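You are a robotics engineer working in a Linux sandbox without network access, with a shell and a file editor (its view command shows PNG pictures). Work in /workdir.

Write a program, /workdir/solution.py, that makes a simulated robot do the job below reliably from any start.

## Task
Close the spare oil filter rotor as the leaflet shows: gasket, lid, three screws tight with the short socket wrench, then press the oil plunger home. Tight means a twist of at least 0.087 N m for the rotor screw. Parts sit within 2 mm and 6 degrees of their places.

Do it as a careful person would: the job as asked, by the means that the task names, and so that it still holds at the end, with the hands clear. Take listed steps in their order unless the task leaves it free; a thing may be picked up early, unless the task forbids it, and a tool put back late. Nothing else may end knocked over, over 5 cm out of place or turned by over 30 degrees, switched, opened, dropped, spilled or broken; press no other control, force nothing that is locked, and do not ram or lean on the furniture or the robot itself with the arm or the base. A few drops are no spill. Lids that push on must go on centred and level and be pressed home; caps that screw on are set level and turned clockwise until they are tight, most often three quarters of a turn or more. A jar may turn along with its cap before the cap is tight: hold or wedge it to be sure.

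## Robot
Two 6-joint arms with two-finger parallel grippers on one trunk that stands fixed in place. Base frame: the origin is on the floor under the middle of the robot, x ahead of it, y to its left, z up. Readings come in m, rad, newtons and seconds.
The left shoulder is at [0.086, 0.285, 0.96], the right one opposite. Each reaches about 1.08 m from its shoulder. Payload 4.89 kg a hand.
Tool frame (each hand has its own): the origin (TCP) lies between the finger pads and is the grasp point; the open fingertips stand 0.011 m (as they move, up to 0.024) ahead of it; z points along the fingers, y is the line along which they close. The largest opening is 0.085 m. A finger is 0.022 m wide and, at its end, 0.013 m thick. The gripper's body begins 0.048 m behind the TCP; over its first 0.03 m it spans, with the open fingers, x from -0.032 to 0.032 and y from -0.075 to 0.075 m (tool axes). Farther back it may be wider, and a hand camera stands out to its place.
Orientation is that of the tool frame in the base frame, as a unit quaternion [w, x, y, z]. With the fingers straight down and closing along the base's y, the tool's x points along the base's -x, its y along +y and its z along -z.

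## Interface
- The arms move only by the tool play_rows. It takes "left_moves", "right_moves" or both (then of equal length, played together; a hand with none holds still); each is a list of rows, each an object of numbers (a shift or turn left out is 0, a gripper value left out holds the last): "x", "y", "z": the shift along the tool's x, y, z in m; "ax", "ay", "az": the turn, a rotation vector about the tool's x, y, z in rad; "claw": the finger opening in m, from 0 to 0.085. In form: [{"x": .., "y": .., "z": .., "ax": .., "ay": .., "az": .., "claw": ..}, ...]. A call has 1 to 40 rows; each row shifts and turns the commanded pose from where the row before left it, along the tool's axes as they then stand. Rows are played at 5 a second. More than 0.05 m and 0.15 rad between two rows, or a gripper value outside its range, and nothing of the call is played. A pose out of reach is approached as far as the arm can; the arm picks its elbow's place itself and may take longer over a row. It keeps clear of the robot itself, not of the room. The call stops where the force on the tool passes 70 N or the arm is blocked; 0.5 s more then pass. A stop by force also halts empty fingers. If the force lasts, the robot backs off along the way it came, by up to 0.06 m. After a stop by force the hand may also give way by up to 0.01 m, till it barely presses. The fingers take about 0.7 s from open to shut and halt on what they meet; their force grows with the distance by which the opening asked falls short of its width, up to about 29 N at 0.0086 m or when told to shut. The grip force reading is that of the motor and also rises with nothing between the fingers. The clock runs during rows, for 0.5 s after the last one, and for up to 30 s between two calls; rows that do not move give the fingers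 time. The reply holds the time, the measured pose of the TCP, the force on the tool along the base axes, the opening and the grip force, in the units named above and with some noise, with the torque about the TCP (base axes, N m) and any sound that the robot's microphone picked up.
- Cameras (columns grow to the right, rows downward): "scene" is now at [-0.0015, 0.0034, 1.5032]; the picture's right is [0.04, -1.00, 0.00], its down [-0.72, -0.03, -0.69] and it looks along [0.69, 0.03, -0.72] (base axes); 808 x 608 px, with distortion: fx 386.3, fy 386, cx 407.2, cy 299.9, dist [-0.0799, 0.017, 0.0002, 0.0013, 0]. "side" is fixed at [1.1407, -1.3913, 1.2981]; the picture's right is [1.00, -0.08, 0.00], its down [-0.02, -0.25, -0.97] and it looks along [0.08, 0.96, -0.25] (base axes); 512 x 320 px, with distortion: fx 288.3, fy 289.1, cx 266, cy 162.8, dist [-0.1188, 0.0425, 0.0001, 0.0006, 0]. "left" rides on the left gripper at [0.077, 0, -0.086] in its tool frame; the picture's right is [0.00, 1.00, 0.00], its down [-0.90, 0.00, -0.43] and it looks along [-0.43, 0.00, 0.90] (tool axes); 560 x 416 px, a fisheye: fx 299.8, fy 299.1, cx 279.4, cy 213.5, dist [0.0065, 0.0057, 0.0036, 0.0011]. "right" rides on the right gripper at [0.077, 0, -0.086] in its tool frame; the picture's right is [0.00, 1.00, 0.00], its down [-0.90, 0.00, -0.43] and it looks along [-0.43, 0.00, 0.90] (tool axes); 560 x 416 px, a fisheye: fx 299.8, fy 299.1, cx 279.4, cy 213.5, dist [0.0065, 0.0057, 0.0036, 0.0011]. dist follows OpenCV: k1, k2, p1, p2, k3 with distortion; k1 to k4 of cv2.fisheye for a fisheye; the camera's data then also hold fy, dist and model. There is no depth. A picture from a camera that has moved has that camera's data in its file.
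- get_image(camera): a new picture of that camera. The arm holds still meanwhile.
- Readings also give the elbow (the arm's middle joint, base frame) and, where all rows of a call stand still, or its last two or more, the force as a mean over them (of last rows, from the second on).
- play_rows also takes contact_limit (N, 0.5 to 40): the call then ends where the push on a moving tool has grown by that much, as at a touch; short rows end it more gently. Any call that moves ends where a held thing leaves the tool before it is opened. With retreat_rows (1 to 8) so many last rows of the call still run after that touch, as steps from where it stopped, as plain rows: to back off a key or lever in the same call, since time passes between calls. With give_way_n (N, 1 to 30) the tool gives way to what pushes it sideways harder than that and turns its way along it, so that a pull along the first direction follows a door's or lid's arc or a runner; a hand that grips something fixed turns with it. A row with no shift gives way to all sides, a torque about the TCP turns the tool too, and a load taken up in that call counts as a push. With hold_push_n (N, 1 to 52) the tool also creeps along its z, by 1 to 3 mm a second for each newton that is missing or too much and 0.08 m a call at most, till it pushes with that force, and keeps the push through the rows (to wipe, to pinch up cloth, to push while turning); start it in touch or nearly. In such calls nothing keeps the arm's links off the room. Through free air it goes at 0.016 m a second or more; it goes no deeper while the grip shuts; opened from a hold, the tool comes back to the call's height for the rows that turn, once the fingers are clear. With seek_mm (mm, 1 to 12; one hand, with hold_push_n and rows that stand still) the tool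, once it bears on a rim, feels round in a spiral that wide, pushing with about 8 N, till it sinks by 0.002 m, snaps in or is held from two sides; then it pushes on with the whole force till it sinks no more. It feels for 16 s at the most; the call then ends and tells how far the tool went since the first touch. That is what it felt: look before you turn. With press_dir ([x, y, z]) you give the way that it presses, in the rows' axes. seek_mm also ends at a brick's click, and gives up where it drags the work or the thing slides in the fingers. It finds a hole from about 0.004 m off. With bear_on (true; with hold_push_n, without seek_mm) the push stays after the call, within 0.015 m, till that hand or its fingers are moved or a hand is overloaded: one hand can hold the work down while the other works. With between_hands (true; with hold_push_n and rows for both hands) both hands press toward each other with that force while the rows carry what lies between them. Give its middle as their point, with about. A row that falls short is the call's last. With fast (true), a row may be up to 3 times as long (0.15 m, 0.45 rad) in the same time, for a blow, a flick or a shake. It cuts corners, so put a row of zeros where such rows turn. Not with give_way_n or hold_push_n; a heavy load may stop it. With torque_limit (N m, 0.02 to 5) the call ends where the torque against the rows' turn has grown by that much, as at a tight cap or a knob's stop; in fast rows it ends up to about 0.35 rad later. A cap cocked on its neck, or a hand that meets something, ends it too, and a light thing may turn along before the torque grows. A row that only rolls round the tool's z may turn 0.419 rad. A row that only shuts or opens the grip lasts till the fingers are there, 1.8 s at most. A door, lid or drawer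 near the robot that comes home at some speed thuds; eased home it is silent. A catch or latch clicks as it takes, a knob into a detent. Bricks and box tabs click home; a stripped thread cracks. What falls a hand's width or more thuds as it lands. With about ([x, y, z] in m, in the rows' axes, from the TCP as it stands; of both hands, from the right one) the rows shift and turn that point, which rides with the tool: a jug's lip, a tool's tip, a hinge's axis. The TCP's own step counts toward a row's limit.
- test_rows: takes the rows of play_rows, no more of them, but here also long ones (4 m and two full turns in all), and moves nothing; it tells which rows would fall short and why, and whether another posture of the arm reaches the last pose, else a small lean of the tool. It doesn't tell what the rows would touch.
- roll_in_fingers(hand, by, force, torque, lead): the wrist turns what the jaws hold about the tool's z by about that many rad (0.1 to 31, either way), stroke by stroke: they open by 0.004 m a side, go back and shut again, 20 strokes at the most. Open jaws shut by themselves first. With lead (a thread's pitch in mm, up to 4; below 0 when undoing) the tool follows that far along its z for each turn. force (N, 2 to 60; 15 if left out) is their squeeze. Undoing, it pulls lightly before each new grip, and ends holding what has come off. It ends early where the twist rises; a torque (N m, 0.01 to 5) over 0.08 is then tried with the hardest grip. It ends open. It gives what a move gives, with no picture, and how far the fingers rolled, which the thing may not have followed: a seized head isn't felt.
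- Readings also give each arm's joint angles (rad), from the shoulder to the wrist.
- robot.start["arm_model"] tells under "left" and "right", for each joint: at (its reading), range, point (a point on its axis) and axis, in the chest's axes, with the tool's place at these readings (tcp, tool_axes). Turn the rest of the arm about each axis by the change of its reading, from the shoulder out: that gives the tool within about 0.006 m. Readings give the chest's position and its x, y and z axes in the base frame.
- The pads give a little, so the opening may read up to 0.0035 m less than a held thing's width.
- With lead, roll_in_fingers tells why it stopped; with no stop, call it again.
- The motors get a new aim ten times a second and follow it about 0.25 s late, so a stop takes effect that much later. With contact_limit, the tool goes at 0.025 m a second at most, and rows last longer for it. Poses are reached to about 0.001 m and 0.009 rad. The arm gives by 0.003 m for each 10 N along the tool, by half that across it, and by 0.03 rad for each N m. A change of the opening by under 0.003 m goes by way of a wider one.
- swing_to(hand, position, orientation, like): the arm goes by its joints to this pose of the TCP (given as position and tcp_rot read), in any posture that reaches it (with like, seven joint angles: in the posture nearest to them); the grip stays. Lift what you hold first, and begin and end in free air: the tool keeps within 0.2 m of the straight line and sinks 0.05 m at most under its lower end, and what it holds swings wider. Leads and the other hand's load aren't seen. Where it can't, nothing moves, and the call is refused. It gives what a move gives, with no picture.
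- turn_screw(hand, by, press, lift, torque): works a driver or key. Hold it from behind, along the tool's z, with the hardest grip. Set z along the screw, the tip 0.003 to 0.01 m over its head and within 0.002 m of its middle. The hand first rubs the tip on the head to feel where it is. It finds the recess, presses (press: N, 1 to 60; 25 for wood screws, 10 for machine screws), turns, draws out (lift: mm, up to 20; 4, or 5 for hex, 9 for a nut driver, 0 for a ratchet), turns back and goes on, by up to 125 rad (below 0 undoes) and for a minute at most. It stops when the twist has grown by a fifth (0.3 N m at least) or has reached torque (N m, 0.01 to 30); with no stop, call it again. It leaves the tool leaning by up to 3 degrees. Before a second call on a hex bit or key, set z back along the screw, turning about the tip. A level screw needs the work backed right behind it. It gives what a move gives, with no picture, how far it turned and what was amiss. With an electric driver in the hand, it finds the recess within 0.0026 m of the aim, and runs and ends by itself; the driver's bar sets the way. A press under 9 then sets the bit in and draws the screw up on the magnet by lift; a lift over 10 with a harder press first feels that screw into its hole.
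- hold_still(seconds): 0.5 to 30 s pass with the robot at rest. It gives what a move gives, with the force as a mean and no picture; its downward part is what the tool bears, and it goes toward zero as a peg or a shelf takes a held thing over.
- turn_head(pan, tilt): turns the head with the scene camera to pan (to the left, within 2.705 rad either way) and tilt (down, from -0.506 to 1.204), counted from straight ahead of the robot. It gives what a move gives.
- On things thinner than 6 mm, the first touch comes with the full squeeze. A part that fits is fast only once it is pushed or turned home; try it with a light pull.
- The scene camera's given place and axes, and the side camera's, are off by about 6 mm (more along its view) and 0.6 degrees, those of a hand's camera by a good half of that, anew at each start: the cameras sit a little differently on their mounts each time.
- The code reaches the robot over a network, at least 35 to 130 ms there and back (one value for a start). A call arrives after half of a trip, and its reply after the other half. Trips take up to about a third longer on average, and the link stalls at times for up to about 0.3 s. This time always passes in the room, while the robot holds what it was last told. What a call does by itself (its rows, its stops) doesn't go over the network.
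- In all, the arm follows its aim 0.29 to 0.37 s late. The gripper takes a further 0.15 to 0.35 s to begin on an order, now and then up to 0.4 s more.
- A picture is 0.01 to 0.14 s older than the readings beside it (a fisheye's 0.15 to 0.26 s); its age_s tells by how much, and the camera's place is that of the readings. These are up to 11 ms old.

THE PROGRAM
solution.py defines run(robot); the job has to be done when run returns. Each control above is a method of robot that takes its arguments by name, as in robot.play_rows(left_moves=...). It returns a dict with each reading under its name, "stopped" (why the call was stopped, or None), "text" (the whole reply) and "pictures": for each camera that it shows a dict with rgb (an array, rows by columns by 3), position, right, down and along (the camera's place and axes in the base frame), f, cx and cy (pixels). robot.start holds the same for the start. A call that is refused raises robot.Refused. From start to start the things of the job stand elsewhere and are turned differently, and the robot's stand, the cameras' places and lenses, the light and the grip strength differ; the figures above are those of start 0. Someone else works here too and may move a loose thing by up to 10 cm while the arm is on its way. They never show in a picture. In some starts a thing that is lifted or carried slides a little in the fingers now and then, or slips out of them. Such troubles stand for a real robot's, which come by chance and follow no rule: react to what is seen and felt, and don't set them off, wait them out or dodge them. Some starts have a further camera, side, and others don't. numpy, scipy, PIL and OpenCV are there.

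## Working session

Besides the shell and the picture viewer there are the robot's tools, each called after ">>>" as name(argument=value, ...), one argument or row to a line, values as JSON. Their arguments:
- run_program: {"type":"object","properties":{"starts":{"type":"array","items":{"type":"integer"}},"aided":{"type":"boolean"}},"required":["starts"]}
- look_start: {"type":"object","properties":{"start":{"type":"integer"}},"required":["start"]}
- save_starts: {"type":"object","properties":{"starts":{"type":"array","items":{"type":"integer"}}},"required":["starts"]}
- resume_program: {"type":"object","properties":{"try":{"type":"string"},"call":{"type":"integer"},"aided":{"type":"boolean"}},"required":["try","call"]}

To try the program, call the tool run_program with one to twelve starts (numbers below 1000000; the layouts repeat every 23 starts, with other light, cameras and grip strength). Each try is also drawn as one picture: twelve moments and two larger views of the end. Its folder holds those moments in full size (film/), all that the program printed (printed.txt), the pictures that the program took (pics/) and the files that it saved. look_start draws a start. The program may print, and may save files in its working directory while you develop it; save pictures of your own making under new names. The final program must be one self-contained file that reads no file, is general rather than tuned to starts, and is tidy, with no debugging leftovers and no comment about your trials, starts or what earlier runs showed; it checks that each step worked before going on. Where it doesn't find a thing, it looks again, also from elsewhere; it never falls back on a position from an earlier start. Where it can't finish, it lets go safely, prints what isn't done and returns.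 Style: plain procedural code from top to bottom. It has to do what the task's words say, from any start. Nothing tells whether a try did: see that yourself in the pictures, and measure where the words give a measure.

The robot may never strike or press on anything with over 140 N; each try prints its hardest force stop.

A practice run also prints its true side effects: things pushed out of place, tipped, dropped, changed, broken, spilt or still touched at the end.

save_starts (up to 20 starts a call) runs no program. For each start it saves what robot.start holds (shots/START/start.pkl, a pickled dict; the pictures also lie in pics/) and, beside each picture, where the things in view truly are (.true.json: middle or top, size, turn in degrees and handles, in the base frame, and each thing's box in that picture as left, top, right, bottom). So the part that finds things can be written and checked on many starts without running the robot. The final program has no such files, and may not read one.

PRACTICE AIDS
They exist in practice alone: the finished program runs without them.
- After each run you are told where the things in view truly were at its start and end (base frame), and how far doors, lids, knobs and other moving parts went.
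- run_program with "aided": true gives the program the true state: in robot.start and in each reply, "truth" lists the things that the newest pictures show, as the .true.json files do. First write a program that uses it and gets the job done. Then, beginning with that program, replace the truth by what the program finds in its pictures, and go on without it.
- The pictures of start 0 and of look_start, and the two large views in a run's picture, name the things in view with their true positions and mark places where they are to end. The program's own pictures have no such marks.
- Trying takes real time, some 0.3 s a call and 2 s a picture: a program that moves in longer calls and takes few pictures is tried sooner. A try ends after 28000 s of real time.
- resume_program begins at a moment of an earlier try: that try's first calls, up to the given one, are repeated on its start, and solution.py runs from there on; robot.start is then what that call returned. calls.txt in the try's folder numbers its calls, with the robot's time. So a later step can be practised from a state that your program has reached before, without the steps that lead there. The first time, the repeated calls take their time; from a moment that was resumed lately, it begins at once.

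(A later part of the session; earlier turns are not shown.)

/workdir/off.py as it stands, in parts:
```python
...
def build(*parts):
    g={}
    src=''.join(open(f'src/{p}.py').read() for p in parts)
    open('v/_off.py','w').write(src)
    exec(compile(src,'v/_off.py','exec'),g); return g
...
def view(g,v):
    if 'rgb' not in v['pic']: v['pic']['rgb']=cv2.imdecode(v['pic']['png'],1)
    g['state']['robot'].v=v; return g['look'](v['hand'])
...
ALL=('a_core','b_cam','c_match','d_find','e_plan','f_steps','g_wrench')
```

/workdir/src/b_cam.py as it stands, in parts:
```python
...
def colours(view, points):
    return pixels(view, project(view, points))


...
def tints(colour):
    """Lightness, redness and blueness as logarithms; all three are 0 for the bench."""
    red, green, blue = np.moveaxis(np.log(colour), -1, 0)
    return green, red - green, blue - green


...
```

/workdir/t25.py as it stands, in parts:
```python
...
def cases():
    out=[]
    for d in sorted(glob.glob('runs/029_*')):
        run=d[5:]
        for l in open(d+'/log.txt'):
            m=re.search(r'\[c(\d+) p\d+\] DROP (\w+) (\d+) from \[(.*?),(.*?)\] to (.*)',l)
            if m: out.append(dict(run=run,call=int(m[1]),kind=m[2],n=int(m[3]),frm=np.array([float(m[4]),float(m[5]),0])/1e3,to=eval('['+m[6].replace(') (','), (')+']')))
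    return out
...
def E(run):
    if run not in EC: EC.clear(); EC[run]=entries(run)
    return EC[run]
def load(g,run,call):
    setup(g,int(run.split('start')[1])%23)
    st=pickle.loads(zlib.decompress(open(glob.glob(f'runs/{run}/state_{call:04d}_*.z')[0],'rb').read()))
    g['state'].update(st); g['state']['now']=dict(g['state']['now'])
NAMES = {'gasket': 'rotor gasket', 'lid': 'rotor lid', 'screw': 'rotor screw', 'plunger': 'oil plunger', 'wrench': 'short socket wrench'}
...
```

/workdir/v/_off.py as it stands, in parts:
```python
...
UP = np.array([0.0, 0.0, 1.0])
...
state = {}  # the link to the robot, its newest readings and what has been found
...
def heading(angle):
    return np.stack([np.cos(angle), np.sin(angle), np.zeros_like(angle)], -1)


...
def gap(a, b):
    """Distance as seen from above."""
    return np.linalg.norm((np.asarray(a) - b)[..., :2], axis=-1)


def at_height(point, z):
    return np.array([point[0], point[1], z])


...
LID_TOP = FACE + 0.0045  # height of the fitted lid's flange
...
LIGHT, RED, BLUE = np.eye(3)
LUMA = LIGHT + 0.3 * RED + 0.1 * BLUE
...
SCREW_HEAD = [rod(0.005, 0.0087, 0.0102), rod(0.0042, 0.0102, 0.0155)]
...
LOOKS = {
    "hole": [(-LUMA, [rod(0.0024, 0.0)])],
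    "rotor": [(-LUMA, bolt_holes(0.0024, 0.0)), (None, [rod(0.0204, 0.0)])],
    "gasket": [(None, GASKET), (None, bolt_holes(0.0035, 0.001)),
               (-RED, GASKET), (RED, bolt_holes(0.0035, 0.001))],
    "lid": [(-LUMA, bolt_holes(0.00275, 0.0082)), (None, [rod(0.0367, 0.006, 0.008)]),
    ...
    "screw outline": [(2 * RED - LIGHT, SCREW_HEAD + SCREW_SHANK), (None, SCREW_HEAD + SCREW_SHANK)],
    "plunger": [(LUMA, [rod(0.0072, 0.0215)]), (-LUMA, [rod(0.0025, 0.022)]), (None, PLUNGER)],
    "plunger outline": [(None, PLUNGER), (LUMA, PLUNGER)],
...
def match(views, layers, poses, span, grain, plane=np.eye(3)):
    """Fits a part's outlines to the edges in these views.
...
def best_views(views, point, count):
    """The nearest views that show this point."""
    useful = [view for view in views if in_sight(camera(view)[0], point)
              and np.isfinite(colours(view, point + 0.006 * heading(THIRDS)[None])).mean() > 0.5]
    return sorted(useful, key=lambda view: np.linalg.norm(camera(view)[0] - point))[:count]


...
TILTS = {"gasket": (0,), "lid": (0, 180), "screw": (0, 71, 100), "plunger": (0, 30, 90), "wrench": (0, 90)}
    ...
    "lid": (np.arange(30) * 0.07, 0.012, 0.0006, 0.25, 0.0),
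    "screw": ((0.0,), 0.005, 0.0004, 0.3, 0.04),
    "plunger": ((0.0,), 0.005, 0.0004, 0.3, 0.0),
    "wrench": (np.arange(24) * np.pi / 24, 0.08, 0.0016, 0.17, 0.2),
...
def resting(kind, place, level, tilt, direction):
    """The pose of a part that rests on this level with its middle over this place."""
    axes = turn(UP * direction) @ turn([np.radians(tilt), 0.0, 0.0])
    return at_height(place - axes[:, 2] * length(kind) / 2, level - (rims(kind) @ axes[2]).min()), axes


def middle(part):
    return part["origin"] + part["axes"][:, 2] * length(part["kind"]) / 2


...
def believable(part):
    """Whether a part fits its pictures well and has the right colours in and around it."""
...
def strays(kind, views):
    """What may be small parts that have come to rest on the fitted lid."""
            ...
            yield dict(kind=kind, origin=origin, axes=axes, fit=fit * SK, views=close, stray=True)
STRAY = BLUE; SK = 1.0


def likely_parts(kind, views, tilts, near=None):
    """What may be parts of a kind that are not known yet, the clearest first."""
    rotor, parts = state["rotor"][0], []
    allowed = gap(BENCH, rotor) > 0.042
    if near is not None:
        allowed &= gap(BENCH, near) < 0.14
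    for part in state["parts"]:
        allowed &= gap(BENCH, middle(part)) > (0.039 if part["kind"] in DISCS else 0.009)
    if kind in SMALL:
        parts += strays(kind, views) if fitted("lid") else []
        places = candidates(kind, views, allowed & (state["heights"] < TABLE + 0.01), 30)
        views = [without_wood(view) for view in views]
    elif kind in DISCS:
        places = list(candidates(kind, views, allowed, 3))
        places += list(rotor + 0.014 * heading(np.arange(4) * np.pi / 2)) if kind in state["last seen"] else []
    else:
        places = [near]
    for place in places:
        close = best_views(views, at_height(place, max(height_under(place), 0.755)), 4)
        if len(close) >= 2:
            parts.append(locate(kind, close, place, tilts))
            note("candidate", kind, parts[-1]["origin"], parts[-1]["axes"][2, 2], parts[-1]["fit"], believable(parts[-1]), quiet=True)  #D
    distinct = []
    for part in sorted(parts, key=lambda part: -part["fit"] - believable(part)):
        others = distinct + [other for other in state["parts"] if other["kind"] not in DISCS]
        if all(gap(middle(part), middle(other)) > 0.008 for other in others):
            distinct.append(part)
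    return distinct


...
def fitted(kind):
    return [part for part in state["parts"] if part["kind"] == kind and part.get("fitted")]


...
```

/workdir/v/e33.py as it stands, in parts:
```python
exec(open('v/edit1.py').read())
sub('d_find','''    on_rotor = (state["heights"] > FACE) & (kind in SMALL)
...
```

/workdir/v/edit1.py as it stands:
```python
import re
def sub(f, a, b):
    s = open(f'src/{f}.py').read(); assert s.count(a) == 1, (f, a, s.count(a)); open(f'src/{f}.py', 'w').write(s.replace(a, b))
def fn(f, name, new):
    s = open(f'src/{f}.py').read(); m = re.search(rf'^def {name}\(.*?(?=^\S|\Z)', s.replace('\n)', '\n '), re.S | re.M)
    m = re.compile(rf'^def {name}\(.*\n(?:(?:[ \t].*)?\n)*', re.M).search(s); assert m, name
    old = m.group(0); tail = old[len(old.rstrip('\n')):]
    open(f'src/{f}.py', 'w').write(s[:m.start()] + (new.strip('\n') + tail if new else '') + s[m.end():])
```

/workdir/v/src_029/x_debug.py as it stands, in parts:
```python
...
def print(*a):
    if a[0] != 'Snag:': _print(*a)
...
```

View /workdir/v/out.png

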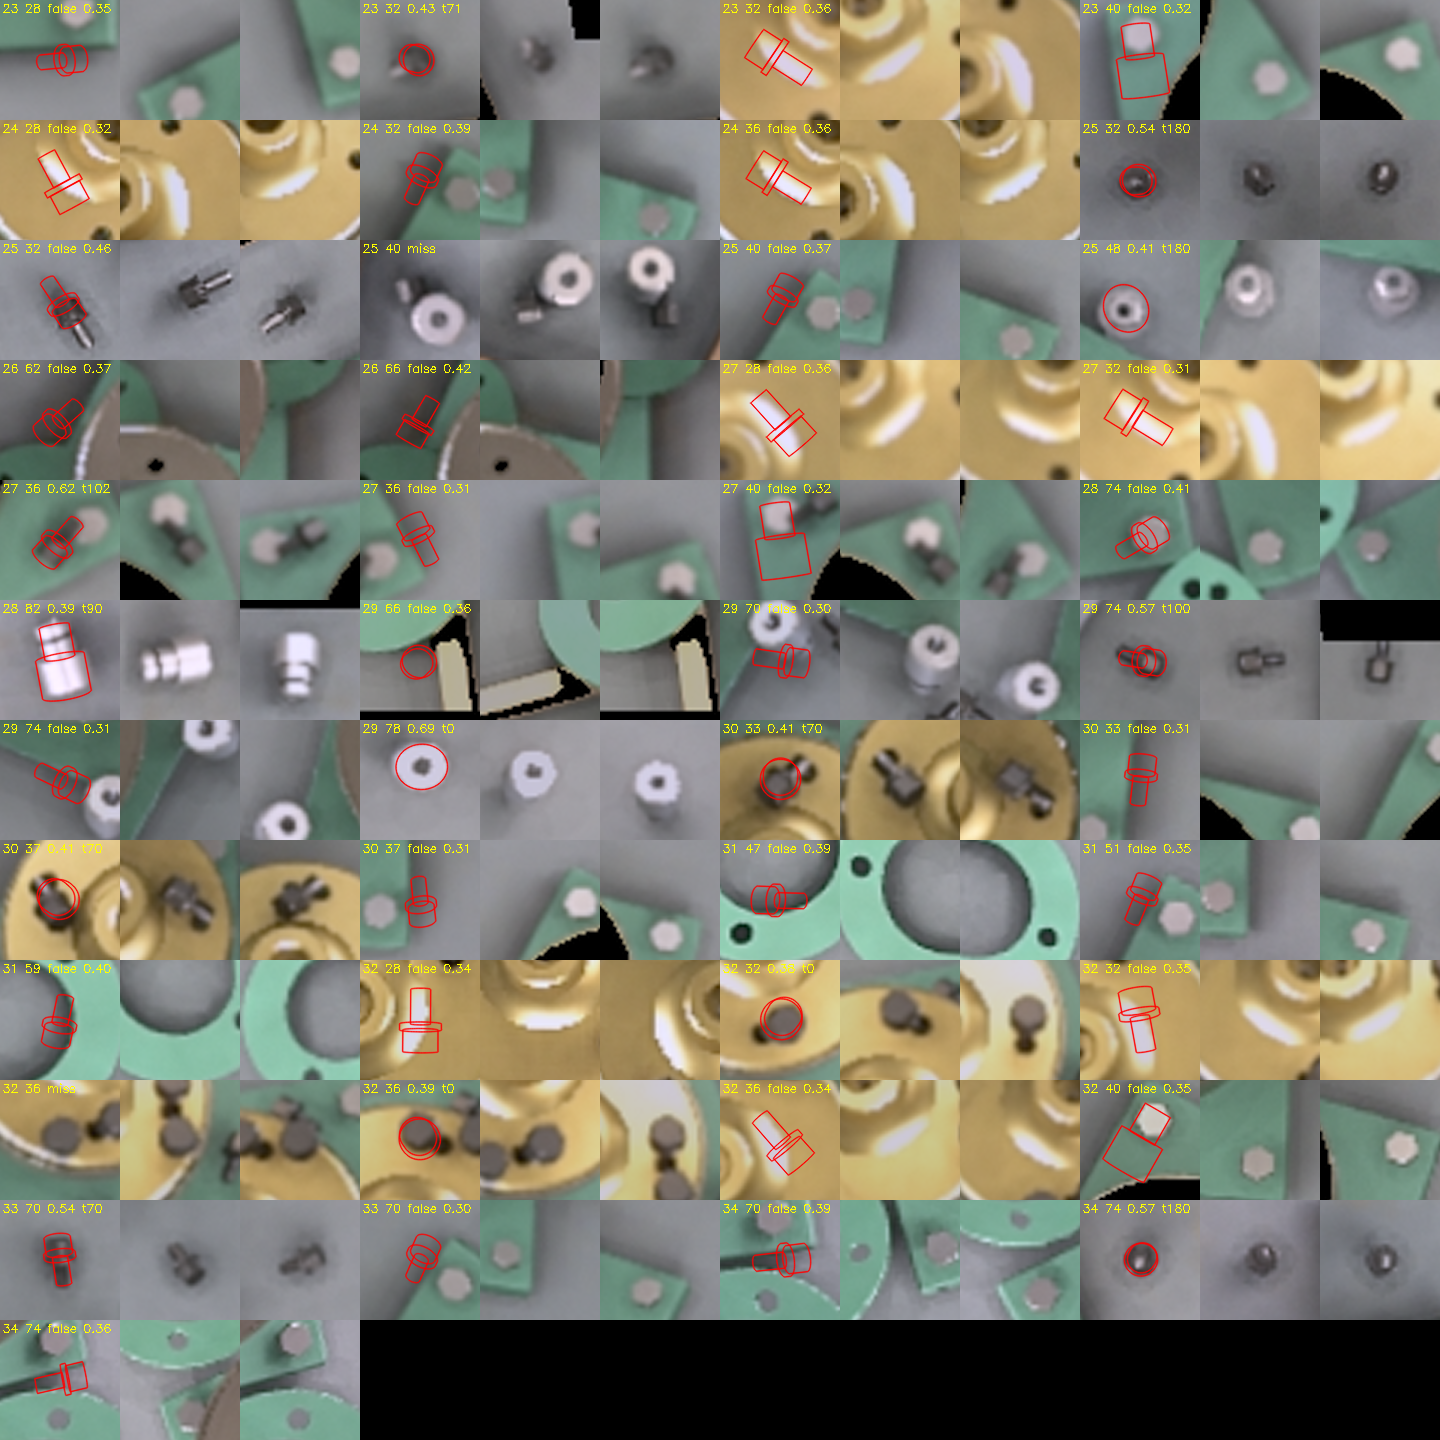

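```bash
cd /workdir; cat > v/e34.py <<'E'
exec(open('v/edit1.py').read())
fn('d_find','strays','''def strays(views):
    """What may be screws that have fallen over on the fitted lid."""
    for angle in np.arange(12) * np.pi / 6:
        place = at_height(state["rotor"][0], LID_TOP) + 0.026 * heading(angle)
        close = best_views(views, place + 0.008 * UP, 4)
        if len(close) >= 2:
            poses = [resting("screw", place, LID_TOP, 71 * (way > 0), way * np.pi / 6) for way in range(13)]
            origin, axes, fit = match(close, LOOKS["stray screw"], poses, 0.007, 0.0004)
            yield dict(kind="screw", origin=origin, axes=axes, fit=fit, views=close, stray=True)
''')
sub('d_find','STRAY = BLUE; SK = 1.0\n','')
sub('d_find','''strays(kind, views) if fitted("lid") else []''','''strays(views) if kind == "screw" and fitted("lid") else []''')
sub('c_match','''    "plunger": [(LUMA''','''    "stray screw": [(BLUE - LIGHT, SCREW_HEAD)],
    "plunger": [(LUMA''')
sub('d_find','0.0004, 0.3, 0.0)','0.0004, 0.3, 0.04)')
E
python3 v/e34.py; cat > t29.py <<'E'
from t25 import *
g=build(*ALL); g['note']=lambda *a,**k:None; S=g['state']; globals().update({k:v for k,v in g.items() if k[0]!='_' and k not in('E',)})
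import multiprocessing as mp
warnings.simplefilter('ignore')
def feats(p):
    k=p['kind']; head=p['origin']+p['axes'][:,2]*{'screw':0.012,'plunger':0.016}[k]; r={'screw':(0.0025,0.008),'plunger':(0.005,0.012)}[k]
    ring=heading(np.arange(16)*np.pi/8)
    T=np.array(tints(np.array([colours(v,head+np.array([r[0]*ring,r[1]*ring])) for v in p['views']])))  # 3,view,2,16
    out=[]
    for w in ((2*RED-LIGHT,-LIGHT) if k=='screw' else (LIGHT+BLUE,LIGHT)):
        t=np.tensordot(w,T,1); c=np.nanmedian(t[:,0],1)[:,None]-t[:,1]
        out+= [np.nanmedian(np.nanpercentile(c,25,axis=1)), np.nanpercentile(c,25)]
    return out
def one(c):
    load(g,c['run'],c['call']); kind=c['kind']; e=E(c['run'])
    views=[view(g,e[c['n']+i]) for i in range(3)]; rot=S['rotor'][0]
    T=[t for i in range(3) for t in e[c['n']+i]['truth'] if t['name']==NAMES[kind]]
    out=[]
    for p in likely_parts(kind,views,TILTS[kind],rot+c['frm']):
        if believable(p): out.append((kind,any(gap(middle(p),t['centre'])<.008 for t in T),'stray' in p,c['run'][-2:],c['n'],p['fit'],*feats(p)))
    return out
if __name__=='__main__':
    C=[c for c in cases() if c['kind'] in ('screw','plunger')]
    with mp.Pool(2) as p: R=sum(p.map(one,C,1),[])
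    for k in ('screw','plunger'):
        for tr in (True,False):
            X=sorted([r for r in R if r[0]==k and r[1]==tr],key=lambda r:r[7]*(1 if tr else -1)); print(k,tr,len(X))
            for r in X[:10]: print('  ',r[2:5],np.round(r[5:],2))
E
export OMP_NUM_THREADS=1 OPENBLAS_NUM_THREADS=1; time python3 t29.py
```

```text
screw True 48
   (False, '31', 59) [ 0.53 -0.19 -0.21 -0.23 -0.25]
   (True, '30', 33) [ 0.71  0.02 -0.09  0.24  0.13]
   (True, '30', 29) [ 0.76 -0.14 -0.08  0.15  0.19]
   (False, '28', 78) [ 0.5   0.08  0.01 -0.1  -0.12]
   (True, '30', 37) [0.76 0.   0.05 0.28 0.32]
   (True, '30', 37) [0.73 0.36 0.11 0.49 0.24]
   (True, '30', 33) [0.79 0.15 0.14 0.43 0.42]
   (False, '33', 66) [ 0.41  0.14  0.18 -0.07 -0.04]
   (False, '33', 62) [0.35 0.2  0.22 0.02 0.04]
   (True, '32', 36) [0.59 0.23 0.23 0.28 0.23]
screw False 95
   (False, '24', 32) [0.35 0.76 0.68 0.08 0.  ]
   (False, '28', 74) [ 0.41  0.53  0.53 -0.29 -0.28]
   (False, '28', 74) [ 0.37  0.45  0.39 -0.35 -0.43]
   (False, '31', 47) [0.39 0.36 0.33 0.39 0.29]
   (False, '29', 66) [0.34 0.32 0.32 0.27 0.27]
   (False, '31', 47) [0.33 0.31 0.31 0.16 0.19]
   (False, '26', 66) [0.42 0.3  0.3  0.27 0.26]
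   (False, '31', 59) [0.4  0.35 0.3  0.24 0.23]
   (False, '29', 66) [0.32 0.25 0.3  0.28 0.25]
   (False, '26', 62) [0.37 0.31 0.28 0.2  0.21]
plunger True 7
   (False, '25', 48) [ 0.37  0.02  0.02 -0.02  0.01]
   (False, '26', 71) [0.38 0.12 0.12 0.12 0.12]
   (False, '34', 78) [0.45 0.29 0.29 0.26 0.25]
   (False, '29', 78) [0.69 0.33 0.34 0.28 0.28]
   (False, '24', 40) [0.35 0.35 0.35 0.34 0.34]
   (False, '32', 40) [0.42 0.52 0.55 0.5  0.51]
   (False, '28', 82) [0.35 0.58 0.57 0.52 0.52]
plunger False 1
   (False, '32', 40) [ 0.31 -0.02 -0.03 -0.02 -0.01]
real	0m47.958s
user	1m31.523s
sys	0m1.148s
```

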